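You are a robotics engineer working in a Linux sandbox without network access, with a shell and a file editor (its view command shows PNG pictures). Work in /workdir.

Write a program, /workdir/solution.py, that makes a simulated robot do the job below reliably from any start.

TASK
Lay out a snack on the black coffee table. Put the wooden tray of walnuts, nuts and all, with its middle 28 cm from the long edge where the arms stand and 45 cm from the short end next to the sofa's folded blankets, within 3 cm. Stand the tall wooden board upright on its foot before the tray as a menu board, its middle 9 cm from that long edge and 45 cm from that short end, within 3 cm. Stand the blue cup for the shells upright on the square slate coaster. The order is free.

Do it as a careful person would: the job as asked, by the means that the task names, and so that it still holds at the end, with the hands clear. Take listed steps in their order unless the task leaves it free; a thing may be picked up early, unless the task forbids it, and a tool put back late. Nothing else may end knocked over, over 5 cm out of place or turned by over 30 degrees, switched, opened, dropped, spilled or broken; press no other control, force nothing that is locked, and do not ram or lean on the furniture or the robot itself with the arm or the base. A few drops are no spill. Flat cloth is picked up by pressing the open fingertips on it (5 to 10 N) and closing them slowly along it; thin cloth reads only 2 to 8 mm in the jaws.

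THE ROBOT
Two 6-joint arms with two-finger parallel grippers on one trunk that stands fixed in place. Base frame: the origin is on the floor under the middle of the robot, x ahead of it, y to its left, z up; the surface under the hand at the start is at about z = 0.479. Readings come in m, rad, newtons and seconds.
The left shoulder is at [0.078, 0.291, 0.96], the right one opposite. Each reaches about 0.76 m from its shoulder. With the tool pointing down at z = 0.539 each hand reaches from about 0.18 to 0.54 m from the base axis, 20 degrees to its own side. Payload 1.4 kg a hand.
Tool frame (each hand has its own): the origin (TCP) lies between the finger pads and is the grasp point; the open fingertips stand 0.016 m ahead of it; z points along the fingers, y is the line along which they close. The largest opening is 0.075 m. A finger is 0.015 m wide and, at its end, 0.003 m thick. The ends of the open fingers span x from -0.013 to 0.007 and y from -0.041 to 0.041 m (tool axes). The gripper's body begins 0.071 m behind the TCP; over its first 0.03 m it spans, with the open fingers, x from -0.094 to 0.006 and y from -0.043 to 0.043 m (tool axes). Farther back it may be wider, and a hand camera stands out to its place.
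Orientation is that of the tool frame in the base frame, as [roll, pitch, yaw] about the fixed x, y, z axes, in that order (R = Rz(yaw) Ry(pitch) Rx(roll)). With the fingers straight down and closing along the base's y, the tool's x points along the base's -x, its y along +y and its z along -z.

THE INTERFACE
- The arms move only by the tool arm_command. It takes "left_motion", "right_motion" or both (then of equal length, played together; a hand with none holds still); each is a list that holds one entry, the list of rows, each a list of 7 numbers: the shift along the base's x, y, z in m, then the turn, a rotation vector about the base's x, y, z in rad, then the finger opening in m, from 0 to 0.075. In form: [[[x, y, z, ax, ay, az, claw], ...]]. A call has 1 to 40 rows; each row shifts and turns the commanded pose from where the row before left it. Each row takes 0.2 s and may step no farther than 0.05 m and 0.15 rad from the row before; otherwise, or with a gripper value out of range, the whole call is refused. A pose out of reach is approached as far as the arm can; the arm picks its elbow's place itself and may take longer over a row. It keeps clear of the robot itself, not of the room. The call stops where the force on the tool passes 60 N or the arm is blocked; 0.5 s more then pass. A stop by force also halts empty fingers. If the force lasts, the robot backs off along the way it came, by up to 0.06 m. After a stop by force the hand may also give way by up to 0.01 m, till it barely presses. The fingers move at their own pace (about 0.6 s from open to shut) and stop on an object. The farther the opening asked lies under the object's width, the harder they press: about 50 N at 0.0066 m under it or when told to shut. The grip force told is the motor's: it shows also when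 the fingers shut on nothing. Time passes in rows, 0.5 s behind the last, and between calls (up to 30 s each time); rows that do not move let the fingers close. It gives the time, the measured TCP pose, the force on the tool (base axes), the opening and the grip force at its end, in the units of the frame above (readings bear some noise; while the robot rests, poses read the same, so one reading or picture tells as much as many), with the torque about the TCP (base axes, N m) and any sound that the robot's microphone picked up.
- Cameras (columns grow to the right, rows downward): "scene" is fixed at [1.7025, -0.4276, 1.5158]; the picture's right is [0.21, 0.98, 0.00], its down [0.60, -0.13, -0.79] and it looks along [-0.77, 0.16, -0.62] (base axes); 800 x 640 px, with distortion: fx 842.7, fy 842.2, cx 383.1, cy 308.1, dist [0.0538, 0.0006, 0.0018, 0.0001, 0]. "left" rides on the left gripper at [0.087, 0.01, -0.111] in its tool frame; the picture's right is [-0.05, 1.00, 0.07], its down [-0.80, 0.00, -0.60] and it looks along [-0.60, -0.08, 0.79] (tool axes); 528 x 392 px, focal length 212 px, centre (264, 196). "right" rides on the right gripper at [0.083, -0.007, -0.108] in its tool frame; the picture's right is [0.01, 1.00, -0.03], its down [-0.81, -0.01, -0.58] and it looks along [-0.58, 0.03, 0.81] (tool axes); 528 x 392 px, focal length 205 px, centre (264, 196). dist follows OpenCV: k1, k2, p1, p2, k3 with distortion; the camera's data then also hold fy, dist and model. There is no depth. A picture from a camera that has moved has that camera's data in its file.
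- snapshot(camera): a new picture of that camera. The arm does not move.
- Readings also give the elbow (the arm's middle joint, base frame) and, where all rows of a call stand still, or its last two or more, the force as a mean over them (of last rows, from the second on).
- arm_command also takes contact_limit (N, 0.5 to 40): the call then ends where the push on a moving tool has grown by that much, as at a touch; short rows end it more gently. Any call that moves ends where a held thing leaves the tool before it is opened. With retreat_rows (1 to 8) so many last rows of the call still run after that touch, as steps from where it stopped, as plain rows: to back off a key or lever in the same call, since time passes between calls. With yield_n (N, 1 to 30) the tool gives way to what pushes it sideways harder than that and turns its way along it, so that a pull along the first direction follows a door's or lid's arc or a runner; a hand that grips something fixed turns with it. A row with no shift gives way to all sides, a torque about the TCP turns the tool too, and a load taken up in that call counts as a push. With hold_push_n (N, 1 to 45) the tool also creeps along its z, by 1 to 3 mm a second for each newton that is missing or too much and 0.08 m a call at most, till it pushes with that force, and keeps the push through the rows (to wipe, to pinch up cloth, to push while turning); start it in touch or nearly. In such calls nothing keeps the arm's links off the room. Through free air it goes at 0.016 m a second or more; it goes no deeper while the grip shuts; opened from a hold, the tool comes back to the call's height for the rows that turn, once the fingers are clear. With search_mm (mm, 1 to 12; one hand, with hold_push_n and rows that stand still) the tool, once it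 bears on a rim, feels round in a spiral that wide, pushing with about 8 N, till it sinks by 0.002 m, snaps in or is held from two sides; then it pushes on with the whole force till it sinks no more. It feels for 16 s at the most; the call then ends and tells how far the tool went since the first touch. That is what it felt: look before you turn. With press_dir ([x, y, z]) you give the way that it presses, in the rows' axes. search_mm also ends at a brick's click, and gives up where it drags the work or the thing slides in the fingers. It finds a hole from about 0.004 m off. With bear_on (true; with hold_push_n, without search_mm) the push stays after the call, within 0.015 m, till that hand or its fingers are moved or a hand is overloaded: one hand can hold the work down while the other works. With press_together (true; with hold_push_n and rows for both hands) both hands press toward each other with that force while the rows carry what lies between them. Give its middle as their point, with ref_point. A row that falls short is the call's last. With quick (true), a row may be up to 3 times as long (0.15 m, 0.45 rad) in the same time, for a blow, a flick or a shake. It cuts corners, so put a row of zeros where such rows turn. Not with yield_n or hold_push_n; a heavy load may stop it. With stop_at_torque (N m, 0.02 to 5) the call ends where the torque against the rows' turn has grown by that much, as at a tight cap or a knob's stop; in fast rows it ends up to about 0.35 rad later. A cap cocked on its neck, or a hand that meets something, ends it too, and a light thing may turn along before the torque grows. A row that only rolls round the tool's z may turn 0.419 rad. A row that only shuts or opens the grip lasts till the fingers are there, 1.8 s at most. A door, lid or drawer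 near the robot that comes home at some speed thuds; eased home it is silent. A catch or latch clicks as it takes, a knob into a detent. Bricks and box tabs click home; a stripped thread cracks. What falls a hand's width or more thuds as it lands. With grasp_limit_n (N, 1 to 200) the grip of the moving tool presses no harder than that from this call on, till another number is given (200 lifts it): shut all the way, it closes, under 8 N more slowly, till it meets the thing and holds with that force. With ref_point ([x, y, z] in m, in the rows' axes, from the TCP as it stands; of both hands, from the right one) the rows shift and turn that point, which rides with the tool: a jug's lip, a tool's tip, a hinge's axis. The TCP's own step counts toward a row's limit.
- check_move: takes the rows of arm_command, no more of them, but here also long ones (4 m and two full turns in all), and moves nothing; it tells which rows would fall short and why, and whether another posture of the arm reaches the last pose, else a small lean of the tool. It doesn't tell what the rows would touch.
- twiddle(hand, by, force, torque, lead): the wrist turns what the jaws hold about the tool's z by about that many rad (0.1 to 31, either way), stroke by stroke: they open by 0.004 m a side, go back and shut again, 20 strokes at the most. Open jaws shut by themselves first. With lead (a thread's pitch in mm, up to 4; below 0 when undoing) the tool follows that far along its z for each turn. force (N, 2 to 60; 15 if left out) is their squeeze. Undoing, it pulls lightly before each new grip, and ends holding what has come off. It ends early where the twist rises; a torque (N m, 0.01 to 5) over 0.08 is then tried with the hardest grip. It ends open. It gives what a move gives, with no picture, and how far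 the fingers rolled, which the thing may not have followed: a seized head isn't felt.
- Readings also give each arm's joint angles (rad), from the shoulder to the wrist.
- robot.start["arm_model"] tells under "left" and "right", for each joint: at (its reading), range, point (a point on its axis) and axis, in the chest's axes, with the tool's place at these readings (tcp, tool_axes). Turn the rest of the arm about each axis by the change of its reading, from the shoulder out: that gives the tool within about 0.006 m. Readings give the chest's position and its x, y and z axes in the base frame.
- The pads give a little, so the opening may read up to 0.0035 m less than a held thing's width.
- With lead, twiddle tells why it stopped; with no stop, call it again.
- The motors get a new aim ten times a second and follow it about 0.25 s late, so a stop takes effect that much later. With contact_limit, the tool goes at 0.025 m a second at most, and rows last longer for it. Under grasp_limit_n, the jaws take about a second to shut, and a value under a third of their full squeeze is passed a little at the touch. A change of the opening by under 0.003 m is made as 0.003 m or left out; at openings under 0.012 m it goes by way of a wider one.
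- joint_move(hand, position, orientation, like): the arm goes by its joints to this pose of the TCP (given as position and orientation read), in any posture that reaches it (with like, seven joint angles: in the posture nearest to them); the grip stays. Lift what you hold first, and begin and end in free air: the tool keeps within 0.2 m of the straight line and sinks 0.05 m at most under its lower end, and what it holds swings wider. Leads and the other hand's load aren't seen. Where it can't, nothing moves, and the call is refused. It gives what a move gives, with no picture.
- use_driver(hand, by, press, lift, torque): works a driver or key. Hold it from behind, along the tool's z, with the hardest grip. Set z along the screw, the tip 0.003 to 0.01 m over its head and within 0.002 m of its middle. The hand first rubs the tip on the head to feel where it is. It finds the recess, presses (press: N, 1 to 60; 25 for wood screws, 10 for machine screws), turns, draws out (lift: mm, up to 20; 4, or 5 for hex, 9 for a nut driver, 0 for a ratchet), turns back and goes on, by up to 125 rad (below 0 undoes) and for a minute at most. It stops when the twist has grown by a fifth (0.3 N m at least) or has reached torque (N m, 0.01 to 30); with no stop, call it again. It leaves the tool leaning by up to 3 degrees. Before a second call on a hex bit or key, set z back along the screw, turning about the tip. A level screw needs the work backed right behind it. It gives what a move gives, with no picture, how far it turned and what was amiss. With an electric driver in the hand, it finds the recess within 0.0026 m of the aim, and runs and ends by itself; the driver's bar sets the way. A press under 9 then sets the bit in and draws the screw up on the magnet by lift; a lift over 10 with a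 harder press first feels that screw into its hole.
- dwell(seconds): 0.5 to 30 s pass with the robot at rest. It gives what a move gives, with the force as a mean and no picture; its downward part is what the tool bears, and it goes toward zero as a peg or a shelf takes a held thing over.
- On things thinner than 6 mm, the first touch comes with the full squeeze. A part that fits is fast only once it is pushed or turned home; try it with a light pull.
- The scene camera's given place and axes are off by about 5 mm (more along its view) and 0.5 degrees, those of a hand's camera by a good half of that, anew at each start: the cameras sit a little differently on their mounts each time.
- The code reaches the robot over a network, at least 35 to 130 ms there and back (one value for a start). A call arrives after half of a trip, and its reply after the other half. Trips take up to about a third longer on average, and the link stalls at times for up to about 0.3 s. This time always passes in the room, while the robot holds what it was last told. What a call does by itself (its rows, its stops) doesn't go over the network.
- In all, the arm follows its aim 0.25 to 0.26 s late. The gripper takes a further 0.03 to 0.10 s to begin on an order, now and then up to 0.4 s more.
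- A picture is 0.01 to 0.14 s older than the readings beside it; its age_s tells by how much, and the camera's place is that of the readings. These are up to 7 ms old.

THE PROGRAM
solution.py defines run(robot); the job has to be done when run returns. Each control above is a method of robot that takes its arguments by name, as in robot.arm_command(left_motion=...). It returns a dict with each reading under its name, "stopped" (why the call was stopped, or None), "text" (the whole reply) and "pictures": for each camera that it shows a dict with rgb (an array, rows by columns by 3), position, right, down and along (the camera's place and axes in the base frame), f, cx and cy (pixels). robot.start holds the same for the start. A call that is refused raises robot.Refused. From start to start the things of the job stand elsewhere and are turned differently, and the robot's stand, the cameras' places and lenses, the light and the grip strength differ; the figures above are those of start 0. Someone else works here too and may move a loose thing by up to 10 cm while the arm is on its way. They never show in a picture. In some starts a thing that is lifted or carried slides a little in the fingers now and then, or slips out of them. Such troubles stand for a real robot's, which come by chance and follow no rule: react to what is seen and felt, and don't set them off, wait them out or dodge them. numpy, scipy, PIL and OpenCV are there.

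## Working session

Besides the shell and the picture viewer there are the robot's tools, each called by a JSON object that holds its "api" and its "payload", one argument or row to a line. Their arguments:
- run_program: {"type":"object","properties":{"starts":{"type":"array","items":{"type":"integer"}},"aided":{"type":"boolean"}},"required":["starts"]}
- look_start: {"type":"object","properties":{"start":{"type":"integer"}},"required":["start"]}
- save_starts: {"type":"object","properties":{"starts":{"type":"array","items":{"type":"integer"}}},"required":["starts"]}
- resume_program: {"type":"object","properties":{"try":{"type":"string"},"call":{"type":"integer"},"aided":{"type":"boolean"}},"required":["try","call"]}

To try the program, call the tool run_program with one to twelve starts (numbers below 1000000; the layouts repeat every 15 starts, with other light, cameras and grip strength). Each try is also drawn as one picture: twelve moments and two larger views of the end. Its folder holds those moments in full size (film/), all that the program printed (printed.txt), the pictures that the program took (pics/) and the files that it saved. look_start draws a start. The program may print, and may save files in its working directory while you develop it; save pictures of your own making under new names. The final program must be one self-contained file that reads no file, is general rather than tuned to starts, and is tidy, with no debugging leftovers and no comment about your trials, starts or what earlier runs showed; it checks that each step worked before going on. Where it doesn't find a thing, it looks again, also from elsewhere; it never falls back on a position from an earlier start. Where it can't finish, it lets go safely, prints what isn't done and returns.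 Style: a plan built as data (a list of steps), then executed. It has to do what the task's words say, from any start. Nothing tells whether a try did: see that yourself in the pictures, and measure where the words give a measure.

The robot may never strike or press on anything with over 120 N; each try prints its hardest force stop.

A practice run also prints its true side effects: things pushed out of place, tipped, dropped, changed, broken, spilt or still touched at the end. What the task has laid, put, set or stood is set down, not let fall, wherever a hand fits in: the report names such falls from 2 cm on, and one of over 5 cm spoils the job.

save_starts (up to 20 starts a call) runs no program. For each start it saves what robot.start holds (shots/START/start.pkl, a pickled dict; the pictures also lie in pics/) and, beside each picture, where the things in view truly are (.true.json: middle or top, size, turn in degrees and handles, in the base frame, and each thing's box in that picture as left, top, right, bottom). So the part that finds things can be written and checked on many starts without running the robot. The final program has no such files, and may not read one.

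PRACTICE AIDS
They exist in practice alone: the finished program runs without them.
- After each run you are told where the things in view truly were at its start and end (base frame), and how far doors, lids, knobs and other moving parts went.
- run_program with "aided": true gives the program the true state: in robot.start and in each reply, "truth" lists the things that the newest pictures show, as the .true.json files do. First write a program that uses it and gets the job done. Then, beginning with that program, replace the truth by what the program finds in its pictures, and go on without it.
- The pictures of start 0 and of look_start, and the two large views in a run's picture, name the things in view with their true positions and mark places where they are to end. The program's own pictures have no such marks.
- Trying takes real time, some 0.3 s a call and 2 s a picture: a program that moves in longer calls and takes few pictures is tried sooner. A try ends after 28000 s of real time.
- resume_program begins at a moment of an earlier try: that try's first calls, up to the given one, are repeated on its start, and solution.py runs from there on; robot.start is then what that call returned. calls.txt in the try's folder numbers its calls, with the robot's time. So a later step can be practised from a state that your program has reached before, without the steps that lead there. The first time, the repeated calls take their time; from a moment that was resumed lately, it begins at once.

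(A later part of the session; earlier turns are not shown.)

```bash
    choice = Planner(room, step.name).transfer(step.goals(room), may_stop_over)
    if choice:
        return step, *choice
    for aside in OUT_OF_THE_WAY:
        if (aside.name != step.name and aside.name in room.things
                and Planner(room, step.name, ignoring=aside.name).transfer(step.goals(room))):
            choice = Planner(room, aside.name).transfer(aside.goals(room))
            if choice:
                return aside, *choice
    return None


def carry_out(room, step):
    """Works on a step until the cameras show it done or the attempts are used up."""
    for _ in range(ATTEMPTS):
        room.survey(step.needs)
        dbg('STEP', step.name, 'miss', step.miss(room) * 1000) #DBG
        if step.done(room):
            return
        choice = next_transfer(room, step, True)
        if not choice:
            raise Trouble(f"no hand has a clear way to move the {step.name}")
        served, grasp, place, stopover = choice
        dbg(' plan', served.name, grasp.arm.side, room.table.inverse()(place.pos) * 1000, stopover, grasp.pose.pos * 1000, 180 - grasp.pose.tilt / DEG, [grasp.arm.posture(p @ grasp.pose)[0] * 1000 // 1 for p in (room.things[served.name].pose, place)]) #DBG
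        try:
            Transfer(room, served.name, grasp).run(place, None if stopover else served.onto)
        except Trouble as trouble:
            print(f"{served.name}: {trouble}; looking again")


def run(robot):
    arms = [Arm(robot, "right"), Arm(robot, "left")]
    room = Room(robot, arms)
    try:
        for arm in arms:
            arm.rise(TRAVEL_HEIGHT - 0.04)
            arm.park()
        room.find_table()
        for _ in range(ROUNDS):
            for step in PLAN:
                try:
                    carry_out(room, step)
                except Trouble as trouble:
                    print(f"{step.name}: {trouble}")
            room.survey([])
            if all(step.done(room) for step in PLAN):
                break
    except (Trouble, robot.Refused) as trouble:
        print(f"stopping: {trouble}")
    for step in PLAN:
        if step.done(room):
            print(f"{step.name}: done, {1000 * step.miss(room):.0f} mm from its mark")
        else:
            print(f"{step.name}: NOT done")
    dbg_end(robot) #DBG
E
python3 - <<'E'
s=open('p1_base.py').read()
s=s.replace("import copy\n","import contextlib\nimport copy\n").replace("TABLE_Z_ROUGHLY","LEG_OVERHANG = 0.003                    # the legs' tops stand out beyond the planks\nTABLE_Z_ROUGHLY")
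open('p1_base.py','w').write(s)
s=open('p5_room.py').read()
s=s.replace('''    def overview(self''','''    def standing(self, name, pose):
        """The pose of a thing that stands upright at this place: on the table, or the cup on the coaster."""
        height, coaster = self.table.pos[2], self.things.get("coaster")
        if name == "cup" and coaster and length((pose.pos - coaster.pose.pos)[:2]) < coaster.size[0] / 2:
            height += coaster.size[2]
        return Pose.level(*pose.pos[:2], height, pose.yaw)

    def overview(self''')
s=s.replace("seen = fit_thing(own, thing)","seen = fit_thing(own, thing.at(self.standing(thing.name, thing.pose)))")
open('p5_room.py','w').write(s)
s=open('p4_arm.py').read()
a=s.index('    def _follow'); b=s.index('        for begin in range')
s=s[:a]+'''    def _follow(self, legs, speed, **options):
        """Runs through legs of commanded poses, easing into and out of each. Raises Trouble if stopped."""
        poses = [self.command]
        for leg in legs:
            knots = [poses[-1], *leg]
            distance, angle = np.sum([a.gap(b) for a, b in zip(knots, leg)], axis=0)
            count = int(np.ceil(max(distance / (0.2 * speed), angle / min(0.13, 1.2 * speed), 0.1)))
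            steps = np.ones(count) if count < 2 else np.r_[0.3, 0.7, np.ones(count - 2), 0.7, 0.3]
            for place in len(leg) * np.cumsum(steps) / steps.sum():
                knot = min(int(place), len(leg) - 1)
                poses.append(knots[knot].toward(leg[knot], place - knot))
'''+s[b:]
s=s.replace("self._follow([self._command_for(pose) for pose in poses], speed, **options)\n","""self._follow([[self._command_for(pose)] for pose in poses], speed, **options)

    def glide(self, poses, speed):
        \"\"\"Takes the tool along a curve of evenly spaced true poses.\"\"\"
        self._follow([[self._command_for(pose) for pose in poses]], speed)
""").replace("self._follow([goal], speed","self._follow([[goal]], speed")
open('p4_arm.py','w').write(s)
E
cat > debug.py <<'E'


# ---- debug
import pickle
np.set_printoptions(precision=1,suppress=True,linewidth=200)
_N={'tray':'nut tray','board':'bread board on its foot','cup':'stoneware cup','coaster':'slate coaster'}
_cnt=[0]
def dbg(*a):
    with open('dbg.txt','a') as f: f.write(' '.join('%.3g'%x if isinstance(x,(float,np.floating)) else str(x) for x in a)+'\n')
_print=print
def print(*a): _print(*a); dbg('##',*a)
def dbg_view(tag,v,room,thing=None):
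    _cnt[0]+=1
    with open('views.pkl','ab') as f:
        pickle.dump((_cnt[0],tag,int(v.rgb.astype(int).sum()),(v.pose.pos,v.pose.rot),np.packbits(v.free>0),(room.table.pos,room.table.rot),[(t.name,t.pose.pos,t.pose.rot,t.size) for t in room.things.values()],thing and (thing.name,thing.pose.pos,thing.pose.rot,thing.size)),f)
    if thing: dbg('     view',_cnt[0])
def dbg_truth(tag,tr):
    arm=tr.arm; t=tr.room.things.get(tr.name); s=''
    if t is not None:
        p=arm.tool@tr.grasp.inverse() if not arm.opening else t.pose
        s='est %s tilt %.1f'%(1000*tr.room.table.inverse()(p(UP*t.size[2]/2)),p.tilt/DEG)
    if 'truth' in arm.robot.start:
        T=[x for x in arm.robot.start['truth'] if x['name']=='coffee table top'][0]; T=Pose.level(*T['top'],(T['yaw']+90)*DEG)
        for x in arm.robot.snapshot(camera=arm.side)['truth']:
            if x['name']==_N[tr.name]: s+=' TRUE %s tilt %s low %.0f'%(1000*T.inverse()(x['centre']),x['tilt'],1000*(x['foot_top_z'][0]-T.pos[2]))
    dbg('  *',tag,'t',arm.reply['clock'],'w',arm.width*1000,s)
def dbg_end(robot):
    robot.snapshot(camera='scene')
E
cat > build.sh <<'E'
cd /workdir/dev; cat p[0-9]_*.py debug.py > sol.py
cat p[0-9]_*.py | grep -v '#DBG' > final.py
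[ "$1" = dbg ] && cp sol.py ../solution.py
[ "$1" = final ] && cp final.py ../solution.py
python3 -c "import ast;ast.parse(open('sol.py').read());ast.parse(open('final.py').read())"
E
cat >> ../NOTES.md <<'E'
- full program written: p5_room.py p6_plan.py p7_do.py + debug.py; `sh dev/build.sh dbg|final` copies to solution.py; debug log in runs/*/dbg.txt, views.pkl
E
sh build.sh dbg
cat > t_plan.py <<'E'
from common import *; import sol; from sol import *; import time
TT=pickle.load(open('tables.pkl','rb')); L=[]
sol.dbg=lambda *a: L.append(a)
class R: pass
def setup(s):
    d,th=load(s); r=R(); r.start=d; arms=[Arm(r,'right'),Arm(r,'left')]; room=Room(r,arms); room.table,lev=TT[s]
    room.search(View(d['pictures']['scene']).moved(lev)); return room
if __name__=='__main__':
  for s in range(15,30):
    room=setup(s); out=''
    for st in PLAN:
        for k in range(4):
            if st.done(room): break
            t=time.time(); L.clear(); c=next_transfer(room,st,True)
            if not c: out+=' NONE'; break
            sv,g,pl,stop=c; Planner(room,sv.name).path(g.arm,g.pose,pl)
            out+='\n   %s %s %s stop=%d g=%s pitch %d lee %s cost %s t%.1f %s'%(sv.name,g.arm.side,(1000*room.table.inverse()(pl.pos))[:2].round(),stop,(1000*g.pose.pos[:2]).round(),180.1-g.pose.tilt/DEG,[int(g.arm.posture(p@g.pose)[0]*1000) for p in (room.things[sv.name].pose,pl)],[round(float(x[1]),1) for x in L if x[0] in('direct','stopover')],time.time()-t,np.round(L[-1][2:],2).tolist()) if sv.name=='tray' or L[0][1]>1.5 or L[-1][3]>1 else ''
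            room.things[sv.name]=room.things[sv.name].at(pl)
    sol._print(s%15,out[1:])
E
python3 t_plan.py
```

```text
0    tray right [-78. 153.] stop=0 g=[-72.  -3.] pitch 32 lee [46, 18] cost [3.4] t1.5 [0.33, 0.37]
1    tray right [-78. 153.] stop=0 g=[-72.  -3.] pitch 32 lee [43, 31] cost [2.5] t1.5 [0.29, 0.31]
2    tray right [-78. 153.] stop=0 g=[-72.  -3.] pitch 32 lee [48, 30] cost [2.4] t1.7 [0.32, 0.33]
3    tray right [-78. 153.] stop=0 g=[-72.  -3.] pitch 32 lee [48, 22] cost [3.0] t1.5 [0.3, 0.32]
4    tray right [-78. 153.] stop=0 g=[-72.  -3.] pitch 26 lee [48, 28] cost [2.0] t1.2 [0.29, 0.31]
5    tray right [-86. 145.] stop=0 g=[-72.  -3.] pitch 32 lee [45, 18] cost [4.5] t2.0 [0.31, 0.34]
6    tray right [-78. 153.] stop=0 g=[-72.  -3.] pitch 20 lee [57, 38] cost [1.0] t2.1 [0.41, 0.41]
7    tray right [-78. 153.] stop=0 g=[-72.  -3.] pitch 26 lee [55, 35] cost [2.2] t2.1 [0.32, 0.33]
8    cup right [-278. -217.] stop=0 g=[-4. 31.] pitch 14 lee [71, 83] cost [inf, inf, inf, inf, inf, 14.8, 0.0] t5.0 [0.11, 0.11]
   tray right [-200.  141.] stop=1 g=[ -3. -97.] pitch 32 lee [9, 47] cost [inf, 15.3] t1.6 [0.43, 0.46]
   tray left [-78. 153.] stop=0 g=[-72.   3.] pitch 20 lee [62, 44] cost [0.6] t1.5 [0.15, 0.15]
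9    tray right [-78. 153.] stop=0 g=[-72.  -3.] pitch 26 lee [49, 35] cost [1.6] t2.0 [0.3, 0.31]
10    tray right [-200.  141.] stop=1 g=[-72.  -3.] pitch 20 lee [40, 43] cost [8.9, 7.7] t2.0 [0.43, 0.43]
   tray left [-78. 153.] stop=0 g=[-72.   3.] pitch 12 lee [59, 42] cost [0.5] t1.7 [0.15, 0.15]
11    tray right [-200.  104.] stop=1 g=[-72.  -3.] pitch 20 lee [46, 54] cost [8.3, 6.9] t2.1 [0.34, 0.34]
   tray left [-78. 153.] stop=0 g=[-72.   3.] pitch 12 lee [61, 48] cost [0.3] t1.8 [0.15, 0.15]
12    tray right [-200.  141.] stop=1 g=[-72.  -3.] pitch 32 lee [19, 38] cost [inf, 16.5] t0.8 [0.4, 0.42]
   tray left [-90. 153.] stop=0 g=[-72.   3.] pitch 32 lee [52, 11] cost [7.0, 13.4] t1.1 [0.14, 0.18]
13    tray right [-90. 153.] stop=0 g=[-72.  -3.] pitch 32 lee [53, 40] cost [2.8] t1.1 [0.47, 0.48]
14    tray right [-200.  141.] stop=1 g=[-72.  -3.] pitch 26 lee [30, 49] cost [11.8, 10.5] t1.2 [0.39, 0.39]
   tray left [-90. 153.] stop=0 g=[-72.   3.] pitch 26 lee [61, 29] cost [2.7] t1.0 [0.17, 0.18]
```

```bash
cd /workdir && wc -l dev/p*.py dev/debug.py && cat dev/build.sh
```

```text
   92 dev/p1_base.py
  285 dev/p2_view.py
  227 dev/p3_things.py
  234 dev/p4_arm.py
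  113 dev/p5_room.py
  172 dev/p6_plan.py
  303 dev/p7_do.py
   28 dev/debug.py
 1454 total
cd /workdir/dev; cat p[0-9]_*.py debug.py > sol.py
cat p[0-9]_*.py | grep -v '#DBG' > final.py
[ "$1" = dbg ] && cp sol.py ../solution.py
[ "$1" = final ] && cp final.py ../solution.py
python3 -c "import ast;ast.parse(open('sol.py').read());ast.parse(open('final.py').read())"
```

```bash
cd /workdir && cat dev/p1_base.py dev/p2_view.py
```

```text
"""Lays out a snack on the coffee table: the nut tray, the menu board and the cup for the shells.

The scene camera finds the table and the things on it by fitting their outlines. The hand cameras
tell where the fingers truly are before each grasp and each set-down.
"""
import contextlib
import copy
import itertools
from dataclasses import dataclass, replace

import cv2
import numpy as np
from scipy import ndimage
from scipy.spatial.transform import Rotation

UP = np.array([0.0, 0.0, 1.0])
DEG = np.pi / 180

TABLE_HALF = np.array([0.355, 0.6])     # half the top, across and along
TABLE_SEAMS = (-0.1775, 0.0, 0.1775)    # joints between its planks
LEG_OVERHANG = 0.003                    # the legs' tops stand out beyond the planks
TABLE_Z_ROUGHLY = 0.48


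# ---------------------------------------------------------------- geometry

def turn(vector):
    return Rotation.from_rotvec(vector).as_matrix()


def turn_vector(matrix):
    return Rotation.from_matrix(matrix).as_rotvec()


def wrap(angle, period=2 * np.pi):
    return (angle + period / 2) % period - period / 2


def ramp(value, low, high):
    return np.clip((value - low) / (high - low), 0.0, 1.0)


def length(vectors):
    return np.linalg.norm(vectors, axis=-1)


class Pose:
    """A rigid motion. `pose(points)` maps points out of its frame, `a @ b` chains two."""

    def __init__(self, pos=(0.0, 0.0, 0.0), rot=np.eye(3)):
        self.pos = np.array(pos, float)
        self.rot = np.array(rot, float)

    @staticmethod
    def level(x, y, z, yaw):
        return Pose((x, y, z), turn(UP * yaw))

    def __call__(self, points):
        return np.asarray(points) @ self.rot.T + self.pos

    def __matmul__(self, other):
        return Pose(self(other.pos), self.rot @ other.rot)

    def inverse(self):
        return Pose(-self.pos @ self.rot, self.rot.T)

    def shifted(self, by):
        return Pose(self.pos + by, self.rot)

    def toward(self, other, share):
        rot = turn(share * turn_vector(other.rot @ self.rot.T)) @ self.rot
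        return Pose(self.pos + share * (other.pos - self.pos), rot)

    def gap(self, other):
        """Distance and angle to another pose."""
        return length(other.pos - self.pos), length(turn_vector(other.rot @ self.rot.T))

    @property
    def yaw(self):
        return np.arctan2(self.rot[1, 0], self.rot[0, 0])

    @property
    def tilt(self):
        return np.arccos(np.clip(self.rot[2, 2], -1, 1))


def nudge(six, pivot):
    """The motion that turns by six[3:] about the pivot and then shifts by six[:3]."""
    rot = turn(six[3:6])
    return Pose(pivot - rot @ pivot + six[:3], rot)


# ---------------------------------------------------------------- pictures

class View:
    """A picture together with the camera that took it."""

    def __init__(self, picture):
        self.rgb = np.ascontiguousarray(picture["rgb"], np.uint8)
        axes = np.column_stack([picture[key] for key in ("right", "down", "along")])
        self.pose = Pose(picture["position"], Rotation.from_matrix(axes).as_matrix())
        self.focal = np.array([picture["f"], picture.get("fy", picture["f"])], float)
        self.centre = np.array([picture["cx"], picture["cy"]], float) - 0.5
        self.dist = np.array(picture.get("dist", np.zeros(5)), float)
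        self.free = np.ones(self.rgb.shape[:2], np.float32)     # 0 where the robot hides the room

        smooth = cv2.GaussianBlur(self.rgb.astype(np.float32), (0, 0), 0.7)
        self.tone = np.sqrt(smooth + 4)
        balanced = self._balanced(smooth)
        hue, sat, val = cv2.split(cv2.cvtColor(balanced, cv2.COLOR_RGB2HSV))
        chroma = sat * val
        red, green, blue = cv2.split(np.log(balanced + 12))
        self.green = green - 0.35 * red - 0.65 * blue
        slope = length(np.concatenate(np.gradient(self.tone, axis=(0, 1)), 2))
        slope = cv2.medianBlur(np.clip(100 * slope, 0, 255).astype(np.uint8), 9)
        self.patterned = ramp(slope.astype(np.float32), 22, 42)
        grey = np.maximum(ramp(sat, 0.3, 0.14), ramp(chroma, 14, 7))
        self.colour = {
            "wood": ramp(abs(wrap(hue - 30, 360)), 34, 24) * ramp(sat, 0.2, 0.38) * ramp(chroma, 10, 22),
            "blue": ramp(abs(hue - 212), 40, 25) * ramp(sat, 0.24, 0.4) * ramp(chroma, 7, 16),
            "slate": ramp(sat, 0.4, 0.28) * ramp(val, 25, 45),
            "grey": grey,
            "plain": grey * (1 - self.patterned),
        }

    @staticmethod
    def _balanced(image):
        """Takes out the colour cast, judged by the many grey surfaces of the room."""
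        pixels = image[::4, ::4].reshape(-1, 3)
        logs = np.log(pixels[(pixels.min(1) > 25) & (pixels.max(1) < 230)])
        if len(logs) < 100:
            return image
        tints = logs - logs.mean(1, keepdims=True)
        cast = np.zeros(3)
        for width in (0.15, 0.1, 0.07, 0.05, 0.04):
            weight = np.exp(-0.5 * (length(tints - cast) / width) ** 2) + 1e-9
            cast = weight @ tints / weight.sum()
        return (image * np.exp(-cast)).astype(np.float32)

    def moved(self, motion):
        view = copy.copy(self)
        view.pose = motion @ self.pose
        return view

    def project(self, points):
        local = (np.asarray(points) - self.pose.pos) @ self.pose.rot
        depth = np.maximum(local[..., 2], 1e-3)
        x, y = local[..., 0] / depth, local[..., 1] / depth
        if self.dist.any():
            k1, k2, p1, p2, k3 = self.dist
            r2 = np.minimum(x * x + y * y, 2.0)
            radial = 1 + r2 * (k1 + r2 * (k2 + r2 * k3))
            x, y = (x * radial + 2 * p1 * x * y + p2 * (r2 + 2 * x * x),
                    y * radial + 2 * p2 * x * y + p1 * (r2 + 2 * y * y))
        return np.stack([x, y], -1) * self.focal + self.centre

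    @staticmethod
    def at(image, pixels):
        """The image's values at a 2-D array of pixel places; 0 outside it."""
        places = np.clip(pixels, -1e4, 1e4).astype(np.float32)
        return cv2.remap(image, places, None, cv2.INTER_LINEAR, borderMode=cv2.BORDER_CONSTANT)

    def plan(self, frame, us, vs, height=0.0):
        """Pixel places of a level grid in the given frame: the picture as seen from above."""
        u, v = np.meshgrid(us, vs, indexing="ij")
        return self.project(frame(np.stack([u, v, np.full_like(u, height)], -1)))

    def outline(self, points):
        pixels = np.clip(self.project(points), -4000, 4000)
        return cv2.convexHull(np.round(pixels).astype(np.int32))

    def without(self, solids):
        """The same view with what lies behind these convex solids marked as hidden."""
        view = copy.copy(self)
        view.free = self.free.copy()
        for points in solids:
            cv2.fillConvexPoly(view.free, self.outline(points), 0.0)
        return view


@dataclass
class Edge:
    """A straight edge between two corners of a model; what it bounds lies to its right."""
    a: int
    b: int
    look: str       # a colour of View.colour, "table", "seam" for a thin line or "crease" for any step
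    weight: float = 1.0


def edge_evidence(view, pixels, normal, look, reach):
    """How well each place beside the pixels shows an edge: (offsets, evidence, is in sight)."""
    offsets = np.arange(-2 * reach - 6, 2 * reach + 7) / 2
    places = pixels[:, None] + offsets[:, None] * normal

    def beside(values, half_pixels):
        return values[:, 6 + half_pixels:len(offsets) - 6 + half_pixels]

    tone = view.at(view.tone, places)
    free = view.at(view.free, places) > 0.99
    free = beside(free, -4) & beside(free, 4)
    if look in ("seam", "table"):
        tone = ndimage.uniform_filter1d(tone, 5, axis=0, mode="nearest")
        grey = view.at(view.colour["grey"], places)
    if look == "seam":
        light = tone.mean(2)
        step = np.maximum(np.minimum(beside(light, -4), beside(light, 4)) - beside(light, 0), 0)
        evidence = step / (step + 0.25) * beside(grey, -6) * beside(grey, 6)
    elif look == "table":
        step = length(beside(tone, 2) - beside(tone, -2))
        rough = length(beside(tone, -3) - beside(tone, -6))
        evidence = step / (step + 0.7 + 2 * rough) * beside(grey, -6)
    else:
        step = length(beside(tone, 2) - beside(tone, -2))
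        evidence = step / (step + 1.5)
        if look != "crease":
            colour = view.at(view.colour[look], places)
            evidence *= np.maximum(beside(colour, -3), beside(colour, -6))
            if look in ("wood", "blue"):
                evidence *= 1 - 0.7 * np.minimum(beside(colour, 3), beside(colour, 6))
    return offsets[6:-6], evidence * free, free[:, 2 * reach]


def match_edge(view, corners, edge, reach):
    """Finds the straight line in the picture, within `reach` pixels, that shows a model's edge.

    Gives, for each sample along the edge that is in sight: its share of the way from a to b,
    the pixel found for it, the edge's normal and the evidence.
    """
    a, b = corners[edge.a], corners[edge.b]
    shares = np.linspace(0, 1, 100)
    pixels = view.project(a + shares[:, None] * (b - a))
    shown = np.all((pixels > 2) & (pixels < np.array(view.rgb.shape[1::-1]) - 3), axis=1)
    if shown.sum() < 2:
        return None
    shares, pixels = shares[shown], pixels[shown]
    way = length(pixels - pixels[0])
    if way[-1] < 1.5:
        return None
    count = int(np.clip(way[-1] / 3, 1, 120))
    along = (np.arange(count) + 0.5) / count
    shares = np.interp(along * way[-1], way, shares)
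    dx, dy = (pixels[-1] - pixels[0]) / way[-1]
    normal = np.array([dy, -dx])
    pixels = view.project(a + shares[:, None] * (b - a))
    offsets, evidence, in_sight = edge_evidence(view, pixels, normal, edge.look, reach)
    if not in_sight.any():
        return None

    first, last = np.indices((len(offsets),) * 2).reshape(2, -1)
    gentle = abs(first - last) <= 0.4 * way[-1]
    lines = np.rint(first[gentle, None] + (last - first)[gentle, None] * along).astype(int)
    samples = np.arange(count)
    favoured = evidence * np.exp(-0.5 * (offsets / (1.3 * reach)) ** 2)
    line = lines[favoured[samples, lines].sum(1).argmax()]
    near = np.clip(line[:, None] + np.arange(-2, 3), 0, len(offsets) - 1)
    peak = evidence[samples[:, None], near] ** 6 + 1e-12
    found = (peak * offsets[near]).sum(1) / peak.sum(1)
    return (shares[in_sight], (pixels + found[:, None] * normal)[in_sight],
            np.tile(normal, (in_sight.sum(), 1)), evidence[samples, line][in_sight])


def fit_edges(view, corners_at, edges_at, spread, reaches):
    """Fits a model to a picture. Its parameters start at zero and are trusted to within `spread`.

    corners_at(x) gives the model's corners and edges_at(x) the edges to be seen between them.
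    Gives the parameters, the mean evidence along the fitted edges and the number of samples.
    """
    spread = np.asarray(spread, float)
    loose = np.flatnonzero(spread)
    x = np.zeros(len(spread))
    for reach in reaches:
        corners = corners_at(x)
        matches = [(edge, match_edge(view, corners, edge, reach)) for edge in edges_at(x)]
        matches = [(edge, match) for edge, match in matches if match]
        if not matches:
            return x, 0.0, 0
        share, target, normal, evidence = map(np.concatenate, zip(*(m for _, m in matches)))
        counts = [len(match[0]) for _, match in matches]
        a, b, weight = (np.repeat([getattr(edge, key) for edge, _ in matches], counts)
                        for key in ("a", "b", "weight"))

        def misses(values):
            points = corners_at(values)
            points = points[a] + share[:, None] * (points[b] - points[a])
            return ((view.project(points) - target) * normal).sum(1)

        for tolerance in (reach, reach / 3, max(reach / 6, 0.7)):
            miss = misses(x)
            slopes = np.column_stack([(misses(x + 0.01 * step) - miss) / 0.01
                                      for step in np.diag(spread)[loose]])
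            trust = 0.3 * weight * evidence / (1 + (miss / tolerance) ** 2) ** 2
            weighted = slopes.T * trust
            x[loose] -= spread[loose] * np.linalg.solve(weighted @ slopes + np.eye(len(loose)),
                                                        weighted @ miss + x[loose] / spread[loose])
    return x, float(np.mean(evidence * np.exp(-0.5 * (misses(x) / 1.2) ** 2))), len(evidence)


# ---------------------------------------------------------------- the table

def table_model():
    """Corners and edges of the top. Table frame: x away from the robot, y toward the blankets."""
    u, v = TABLE_HALF
    corners = [(-u, -v, 0), (-u, v, 0), (u, v, 0), (u, -v, 0)]
    edges = [Edge(k, (k + 1) % 4, "table") for k in range(4)]
    for seam in TABLE_SEAMS:
        edges.append(Edge(len(corners), len(corners) + 1, "seam"))
        corners += [(seam, -v, 0), (seam, v, 0)]
    return np.array(corners, float), edges


def table_middles(view, frame, axis):
    """Where along one axis of the frame the table's middle may lie: (score, offset), best first."""
    cell = 0.003
    offsets = np.arange(-TABLE_HALF[axis] - 0.3, TABLE_HALF[axis] + 0.3, cell)
    breadth = np.arange(-0.9, 0.9, 0.02) * TABLE_HALF[1 - axis]
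    places = view.plan(frame, breadth, offsets).swapaxes(0, 1) if axis else view.plan(frame, offsets, breadth)
    tone = cv2.blur(view.at(view.tone, places), (7, 1))
    plain = view.at(view.colour["plain"], places)

    step = length(np.roll(tone, 1, 0) - np.roll(tone, -1, 0))
    step = ndimage.maximum_filter1d(step / (step + 1.0), 4, axis=0)
    band = ndimage.uniform_filter1d(plain, 13, axis=0, mode="nearest")
    before, after = np.roll(band, 9, 0), np.roll(band, -9, 0)
    half = round(TABLE_HALF[axis] / cell)
    middles = np.arange(half + 15, len(offsets) - half - 15)
    score = ((step * after + 0.3 * (after - before)).mean(1)[middles - half]
             + (step * before + 0.3 * (before - after)).mean(1)[middles + half])
    if axis == 0:
        light = tone.mean(2)
        dip = np.maximum(np.minimum(np.roll(light, 2, 0), np.roll(light, -2, 0)) - light, 0)
        dip = (ndimage.maximum_filter1d(dip / (dip + 0.25), 4, axis=0) * before * after).mean(1)
        score += 2 * sum(dip[middles + round(seam / cell)] for seam in TABLE_SEAMS)
    peaks = np.flatnonzero(score == ndimage.maximum_filter1d(score, 9))
    return sorted(zip(score[peaks], offsets[middles[peaks]]), reverse=True)


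def fit_table(view, guess, with_ends):
    """The table's pose, the view with its camera set level with the table, and the evidence."""
    corners, edges = table_model()
    if not with_ends:
        edges = [edge for edge in edges if corners[edge.a, 0] == corners[edge.b, 0]]

    def poses(x):
        table = Pose.level(*(guess.pos + x[:3]), guess.yaw + x[3])
        return table, nudge(np.array([0, 0, 0, x[4], x[5], 0]), view.pose.pos)

    def corners_at(x):
        table, levelling = poses(x)
        return (levelling.inverse() @ table)(corners)

    x, evidence, _ = fit_edges(view, corners_at, lambda x: edges,
                               [0.05, 0.05, 0.015, 0.05, 0.01, 0.01], (6, 3, 2))
    table, levelling = poses(x)
    return table, view.moved(levelling), evidence


def find_table(view):
    """The table's pose and the levelled view, or None. The long lines come first, then the ends."""
    guesses = []
    for height in TABLE_Z_ROUGHLY + np.array([-0.03, -0.015, 0, 0.015, 0.03]):
        frames = [Pose.level(0.62, -0.1, height, yaw) for yaw in np.arange(-15, 16) * DEG]
        scored = [(score, frame @ Pose((u, 0, 0))) for frame in frames
                  for score, u in table_middles(view, frame, 0)[:2]]
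        guesses += [guess for _, guess in sorted(scored, key=lambda pair: -pair[0])[:3]]
    strip, view, _ = max((fit_table(view, guess, with_ends=False) for guess in guesses), key=lambda fit: fit[2])

    results = []
    for _, v in table_middles(view, strip, 1)[:4]:
        for doubt in (-0.01, 0, 0.01):
            table, levelled, evidence = fit_table(view, strip @ Pose((0, v + doubt, 0)), with_ends=True)
            ends = [score for score, offset in table_middles(levelled, table, 1) if abs(offset) < 0.01]
            results.append((max(ends, default=0) + 6 * evidence, table, levelled))
    find_table.dbg = results #DBG
    score, table, levelled = max(results, key=lambda result: result[0])
    return (table, levelled) if score > 2.0 else None
```

```bash
cd /workdir && cat dev/p3_things.py dev/p5_room.py
```

```text
# ---------------------------------------------------------------- the things

@dataclass(frozen=True)
class Kind:
    colour: str
    size: tuple         # usual extent along the thing's x, y, z
    stretch: tuple      # how far its size may differ: as a whole, then along x, y, z
    period: float       # the turn after which it looks the same; 0 for a round thing


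KINDS = {
    "box": Kind("wood", (0.251, 0.31, 0.085), (0.06, 0, 0, 0), np.pi),
    "tray": Kind("wood", (0.15, 0.2, 0.03), (0.004, 0, 0, 0), np.pi),
    "board": Kind("wood", (0.08, 0.222, 0.358), (0, 0.05, 0.05, 0.05), np.pi),
    "cup": Kind("blue", (0.077, 0.077, 0.087), (0.03, 0, 0, 0), 0),
    "coaster": Kind("slate", (0.094, 0.094, 0.006), (0.03, 0, 0, 0), np.pi / 2),
}
CUP_PROFILE = ((0.31, 0.0), (0.5, 0.38), (0.46, 1.0))       # (radius, height) as shares of its size
BOARD_PROFILE = ((0.43, 0.0), (0.5, 0.55), (0.28, 1.0))     # (half width, height) likewise
BOARD_HALF_THICKNESS = 0.125
BOARD_FOOT = (0.5, 0.375, 0.034)
TRAY_WALL = 0.006
CUP_WALL = 0.005
NUT_RADIUS = 0.016


def block(half_x, half_y, low, high):
    return np.array([(x, y, z) for z in (low, high)
                     for x, y in ((-half_x, -half_y), (-half_x, half_y), (half_x, half_y), (half_x, -half_y))])


def ring(radius, height, count=20):
    angles = np.arange(count) * 2 * np.pi / count
    return np.column_stack([radius * np.cos(angles), radius * np.sin(angles), np.full(count, height)])


SOLIDS = {      # convex parts of each thing at unit size
    "box": [block(0.5, 0.5, 0, 1)],
    "tray": [block(0.5, 0.5, 0, 1)],
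    "coaster": [block(0.5, 0.5, 0, 1)],
    "cup": [np.vstack([ring(radius, height) for radius, height in CUP_PROFILE])],
    "board": [np.vstack([block(BOARD_HALF_THICKNESS, half, z, z)[:4] for half, z in BOARD_PROFILE]),
              block(*BOARD_FOOT[:2], 0, BOARD_FOOT[2])],
}


@dataclass
class Thing:
    """A thing of the job. Its pose is that of the middle of its underside."""
    name: str
    pose: Pose
    size: np.ndarray
    evidence: float = 0.0

    @property
    def kind(self):
        return KINDS[self.name]

    def solids(self):
        return [self.pose(solid * self.size) for solid in SOLIDS[self.name]]

    def at(self, pose):
        return replace(self, pose=pose)

    def distance(self, points):
        """How far the points lie outside it."""
        local = self.pose.inverse()(points)
        nearest = np.inf
        for solid in SOLIDS[self.name]:
            half = solid.max(0) * self.size * (1, 1, 0.5)
            beyond = abs(local - UP * half) - half
            if not self.kind.period:
                beyond = np.stack([length(local[..., :2]) - half[0], beyond[..., 2]], -1)
            nearest = np.minimum(nearest, length(np.maximum(beyond, 0)) + np.minimum(beyond.max(-1), 0))
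        return nearest

    def footprint(self):
        """Points round its outline as seen from above, in its own frame."""
        if not self.kind.period:
            return ring(self.size[0] / 2, 0, 12)
        rectangles = [block(*(solid.max(0) * self.size)[:2], 0, 0)[:4] for solid in SOLIDS[self.name]]
        return np.vstack([np.linspace(a, b, 1 + int(length(b - a) / 0.018), endpoint=False)
                          for corners in rectangles for a, b in zip(corners, np.roll(corners, -1, 0))])

    def varied(self, x):
        """Shifted by x[:3], turned by x[3:6] about its top and stretched by x[6:10]."""
        top = self.pose(UP * self.size[2])
        return replace(self, pose=nudge(x, top) @ self.pose, size=self.size * (1 + x[6] + x[7:10]))

    def edges(self, view, first=0):
        """The edges of its outline in the view; its corners are numbered from `first` on."""
        pixels = [view.project(solid).astype(np.float32) for solid in self.solids()]
        hulls = [cv2.convexHull(points) for points in pixels]
        edges = []
        for points, own in zip(pixels, hulls):
            order = cv2.convexHull(points, returnPoints=False).ravel()
            for a, b in zip(order, np.roll(order, -1)):
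                probes = points[a] + np.array([[0.25], [0.75]]) * (points[b] - points[a])
                if not any(cv2.pointPolygonTest(hull, tuple(probe), True) > 0.5
                           for hull in hulls if hull is not own for probe in probes):
                    edges.append(Edge(first + a, first + b, self.kind.colour))
            first += len(points)
        return edges


def border_probes(name):
    """Pairs of points just inside and just outside a thing's edges, in its own frame."""
    size, pairs = np.array(KINDS[name].size), []

    def add(point, outward, inset=0.007, outset=0.014):
        pairs.append((point - inset * np.array(outward), point + outset * np.array(outward)))

    def add_rectangle(corners, count, outset):
        for a, b in zip(corners, np.roll(corners, -1, 0)):
            for share in (np.arange(count) + 0.5) / count:
                add(a + share * (b - a), np.cross(UP, b - a) / length(b - a), outset / 2, outset)

    if name == "cup":
        for outward in ring(1, 0, 12):
            for radius, height in CUP_PROFILE:
                add((radius * outward + UP * height) * size, outward)
    elif name == "board":
        add_rectangle(SOLIDS[name][1][4:] * size, 3, 0.018)
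        for z in (0.15, 0.35, 0.55, 0.75, 0.92):
            half = np.interp(z, *np.array(BOARD_PROFILE).T[::-1]) * size[1]
            for side, face in itertools.product((-1, 1), repeat=2):
                add(np.array([0, side * (half - 0.015), z * size[2]]), (0.8 * face, side, 0), 0, 0.035)
        for y in (-0.03, 0, 0.03):
            add(np.array([0, y, 0.92 * size[2]]), UP, 0, 0.08)
    else:
        add_rectangle(block(0.5, 0.5, 0.5, 0.5)[:4] * size, 6, 0.009 + size[2] / 3)
    return np.array(pairs)


def thing_guesses(view, table, name, count=6):
    """The poses on the table at which the picture looks most like the thing."""
    kind, cell, pad = KINDS[name], 0.005, 50
    us, vs = (np.arange(-half - pad * cell, half + pad * cell, cell) for half in TABLE_HALF - 0.02)
    probes = border_probes(name)
    layers = np.dstack([view.colour[kind.colour], view.free,
                        14 * view.green + 0.35 * view.tone.mean(2), view.colour["grey"]])
    plans = {z: cv2.split(view.at(layers, view.plan(table, us, vs, z))) for z in np.unique(probes[..., 2])}

    def beside(point, yaw):
        i, j = pad + np.rint((turn(UP * yaw) @ point)[:2] / cell).astype(int)
        return [layer[i:i + len(us) - 2 * pad, j:j + len(vs) - 2 * pad] for layer in plans[point[2]]]

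    yaws = np.arange(0, max(kind.period, 0.01), 7.5 * DEG)
    scores = []
    for yaw in yaws:
        contrast = filled = 0
        for inner, outer in probes:
            (inside, free_in, tint_in, _), (outside, free_out, tint_out, grey) = beside(inner, yaw), beside(outer, yaw)
            step = np.clip(tint_in - tint_out, -0.6, 0.6) * grey / 0.6 if name == "coaster" else 1 - outside
            contrast = contrast + inside * step * free_in * free_out
            filled = filled + inside * free_in + 0.8 * (1 - free_in)
        scores.append(contrast / len(probes) * (filled / len(probes)) ** 3)
    best, best_yaw = np.max(scores, 0), yaws[np.argmax(scores, 0)]
    peaks = np.argwhere((best == ndimage.maximum_filter(best, 7)) & (best > max(0.05, 0.5 * best.max())))
    peaks = sorted(peaks, key=lambda peak: -best[tuple(peak)])[:count]
    return [Thing(name, table @ Pose.level(us[i + pad], vs[j + pad], 0, best_yaw[i, j]), np.array(kind.size),
                  best[i, j]) for i, j in peaks]


def fit_thing(view, thing, shift=(0.02, 0.02, 0), lean=0.0, yaw=0.15, resize=False, reaches=(7, 4, 2, 2)):
    """The thing with its outline fitted to the picture, and the evidence for it."""
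    kind = thing.kind
    spread = [*shift, lean, lean, yaw * bool(kind.period), *np.multiply(kind.stretch, resize)]
    x, evidence, samples = fit_edges(view, lambda x: np.vstack(thing.varied(x).solids()),
                                     lambda x: thing.varied(x).edges(view), spread, reaches)
    thing = thing.varied(x)
    return replace(thing, evidence=evidence * min(1, samples / 15) * likeness(view, thing))


def share_in_sight(view, thing):
    inside = np.zeros_like(view.free)
    for solid in thing.solids():
        cv2.fillConvexPoly(inside, view.outline(solid), 1.0)
    return float((inside * view.free).sum() / (inside.sum() + 1))


def likeness(view, thing):
    """How much of what is in sight within the thing's outline has its colour, and its nuts if any."""
    inside = view.free - view.without(thing.solids()).free
    share = (inside * view.colour[thing.kind.colour]).sum() / (inside.sum() + 20)
    if thing.name == "tray":
        share *= ramp((inside * view.patterned).sum() / (inside.sum() + 20), -0.1, 0.2)
    return float(share)


def find_thing(view, table, name):
    """Searches the whole table for a thing that stands on it; None if the picture shows none."""
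    guesses = thing_guesses(view, table, name)
    if name == "box":
        guesses = [guess.varied(np.array([0, 0, 0, 0, 0, yaw, scale, 0, 0, 0]))
                   for guess in guesses[:3] for yaw in (0, np.pi / 2) for scale in (-0.05, 0.07)]
    fits = [(guess.evidence, fit_thing(view, guess, resize=True, reaches=(9, 6, 4, 2, 2))) for guess in guesses]
    find_thing.dbg = fits #DBG
    if not fits:
        return None
    contrast, thing = max(fits, key=lambda fit: fit[0] + 3 * fit[1].evidence)
    return thing if contrast > 0.1 and thing.evidence > 0.2 else None


def find_nuts(view, tray):
    """The places of the walnuts in the tray's frame, from a close picture of it."""
    cell = 0.002
    us, vs = (np.arange(-half, half, cell) for half in tray.size[:2] / 2 - TRAY_WALL - NUT_RADIUS + 0.004)
    places = np.stack([*np.meshgrid(us, vs, indexing="ij"), np.full((len(us), len(vs)), NUT_RADIUS + 0.005)], -1)
    centres = tray.pose(places)
    sight = centres - view.pose.pos
    aside = np.cross(sight, view.pose.rot[:, 0])
    axes = [way / length(way)[..., None] for way in (aside, np.cross(sight, aside))]
    roundness = 0
    for cos, sin, _ in ring(1, 0, 24):
        tones = np.array([view.at(view.tone, view.project(centres + radius * (cos * axes[0] + sin * axes[1])))
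                          for radius in NUT_RADIUS + np.arange(-3, 4) * 0.0008])
        step = length(tones[2:] - tones[:-2]).max(0)
        roundness = roundness + step / (step + 0.6) / 24
    nuts = []
    while roundness.max() > 0.35 and len(nuts) < 16:
        nuts.append(places.reshape(-1, 3)[roundness.argmax()])
        find_nuts.dbg = getattr(find_nuts, 'dbg', [])[:len(nuts) - 1] + [roundness.max()] #DBG
        roundness[length(places - nuts[-1]) < 1.6 * NUT_RADIUS] = 0
    return np.reshape(nuts, (-1, 3))


# ---------------------------------------------------------------- what is where

class Room:
    """The table and the things on it as last seen, in the frame of the levelled scene camera."""

    def __init__(self, robot, arms):
        self.robot, self.arms = robot, arms
        self.table, self.levelling = None, Pose()
        self.things = {}
        self.sizes = {}

    def others(self, *names):
        return [thing for name, thing in self.things.items() if name not in names]

    def alone(self, view, name):
        """The view without the things that could hide or be taken for the named one."""
        return view.without([solid for thing in self.others(name, "coaster") for solid in thing.solids()])

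    def standing(self, name, pose):
        """The pose of a thing that stands upright at this place: on the table, or the cup on the coaster."""
        height, coaster = self.table.pos[2], self.things.get("coaster")
        if name == "cup" and coaster and length((pose.pos - coaster.pose.pos)[:2]) < coaster.size[0] / 2:
            height += coaster.size[2]
        return Pose.level(*pose.pos[:2], height, pose.yaw)

    def overview(self):
        view = View(self.robot.snapshot(camera="scene")["pictures"]["scene"]).moved(self.levelling)
        return view.without([solid for arm in self.arms for solid in arm.solids(own_camera=False)])

    def find_table(self):
        """Looks for the table, if need be again with an arm drawn elsewhere."""
        for arm in (None, None, *self.arms):
            if arm:
                arm.swing(100 * DEG * np.sign(arm.hub[1]))
            view = self.overview()
            found = find_table(view)
            if found:
                self.table, levelled = found
                self.levelling = levelled.pose @ view.pose.inverse()
                return self.review(levelled, measure=True)
        raise Trouble("the table is not to be seen")

    def review(self, view, measure=False, held=None):
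        """Checks that each thing is where it was and searches for those that are not."""
        for thing in self.others(held):
            own = self.alone(view, thing.name)
            if share_in_sight(own, thing) < 0.3:
                continue
            seen = fit_thing(own, thing.at(self.standing(thing.name, thing.pose)))
            if seen.evidence < min(0.33, 0.7 * thing.evidence):
                dbg('lost', thing.name, seen.evidence, thing.evidence) #DBG
                del self.things[thing.name]
            elif measure or seen.pose.gap(thing.pose)[0] > 0.008:
                self.things[thing.name] = thing.at(seen.pose)
        self.search(view)

    def search(self, view):
        for name in KINDS:
            if name not in self.things:
                thing = find_thing(self.alone(view, name), self.table, name)
                if thing:
                    thing = replace(thing, size=self.sizes.setdefault(name, thing.size))
                    self.things[name] = fit_thing(self.alone(view, name), thing)
                    dbg('found', name, self.table.inverse()(thing.pose.pos) * 1000, thing.size * 1000, thing.evidence) #DBG

    def survey(self, needed):
        """With the arms out of the way, measures everything; the hands look for what is missing."""
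        for arm in self.arms:
            arm.park()
        self.review(self.overview(), measure=True)
        for arm, bearing in itertools.product(self.arms, (-25 * DEG, 10 * DEG)):
            if all(name in self.things for name in needed):
                return
            bearing *= np.sign(arm.hub[1])
            arm.swing(bearing, Pose(arm.aloft(bearing).pos, pointing(bearing, 0)))
            self.search(self.locate(arm))
            arm.park()
            self.search(self.overview())
        self.expect(needed)

    def expect(self, names):
        for name in names:
            if name not in self.things:
                raise Trouble(f"the {name} is not to be seen standing on the table")

    def locate(self, arm, held=None, roughly_known=False):
        """Finds where the hand truly is from its picture of the table, and gives that picture."""
        view, tool = arm.look(), arm.tool
        around = view.without(self.things[held].solids()) if held else view
        marks = [thing for thing in self.others(held)
                 if (view.pose.inverse()(np.vstack(thing.solids()))[:, 2] > 0.01).all()]
        table_corners, table_edges = table_model()
        groups = [self.table(table_corners)] + [np.vstack(thing.solids()) for thing in marks]
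        corners, firsts = np.vstack(groups), np.cumsum([len(group) for group in groups])

        def edges_at(x):
            moved = view.moved(nudge(x, tool.pos))
            return table_edges + [edge for thing, first in zip(marks, firsts) for edge in thing.edges(moved, first)]

        searches = [(8, 4, 2, 2)] if roughly_known else [(30, 20, 12, 6, 3, 2), (16, 10, 6, 3, 2)]
        spread = [0.004] * 3 + [0.02] * 3 if roughly_known else [0.008] * 3 + [0.06] * 3
        x, evidence, _ = max((fit_edges(around, lambda x: nudge(x, tool.pos).inverse()(corners), edges_at, spread, reaches)
                              for reaches in searches), key=lambda fit: fit[1])
        true = nudge(x, tool.pos) @ tool
        error = np.r_[true.pos - arm.read.pos, turn_vector(true.rot @ arm.read.rot.T)]
        dbg('  loc', error[:3] * 1000, error[3:] / DEG, evidence) #DBG
        if evidence > 0.17 and length(error[:3]) < 0.05 and length(error[3:]) < 12 * DEG:
            arm.error = error
            view.pose = arm.tool @ arm.mount
        dbg_view('loc', view, self) #DBG
        return view
```

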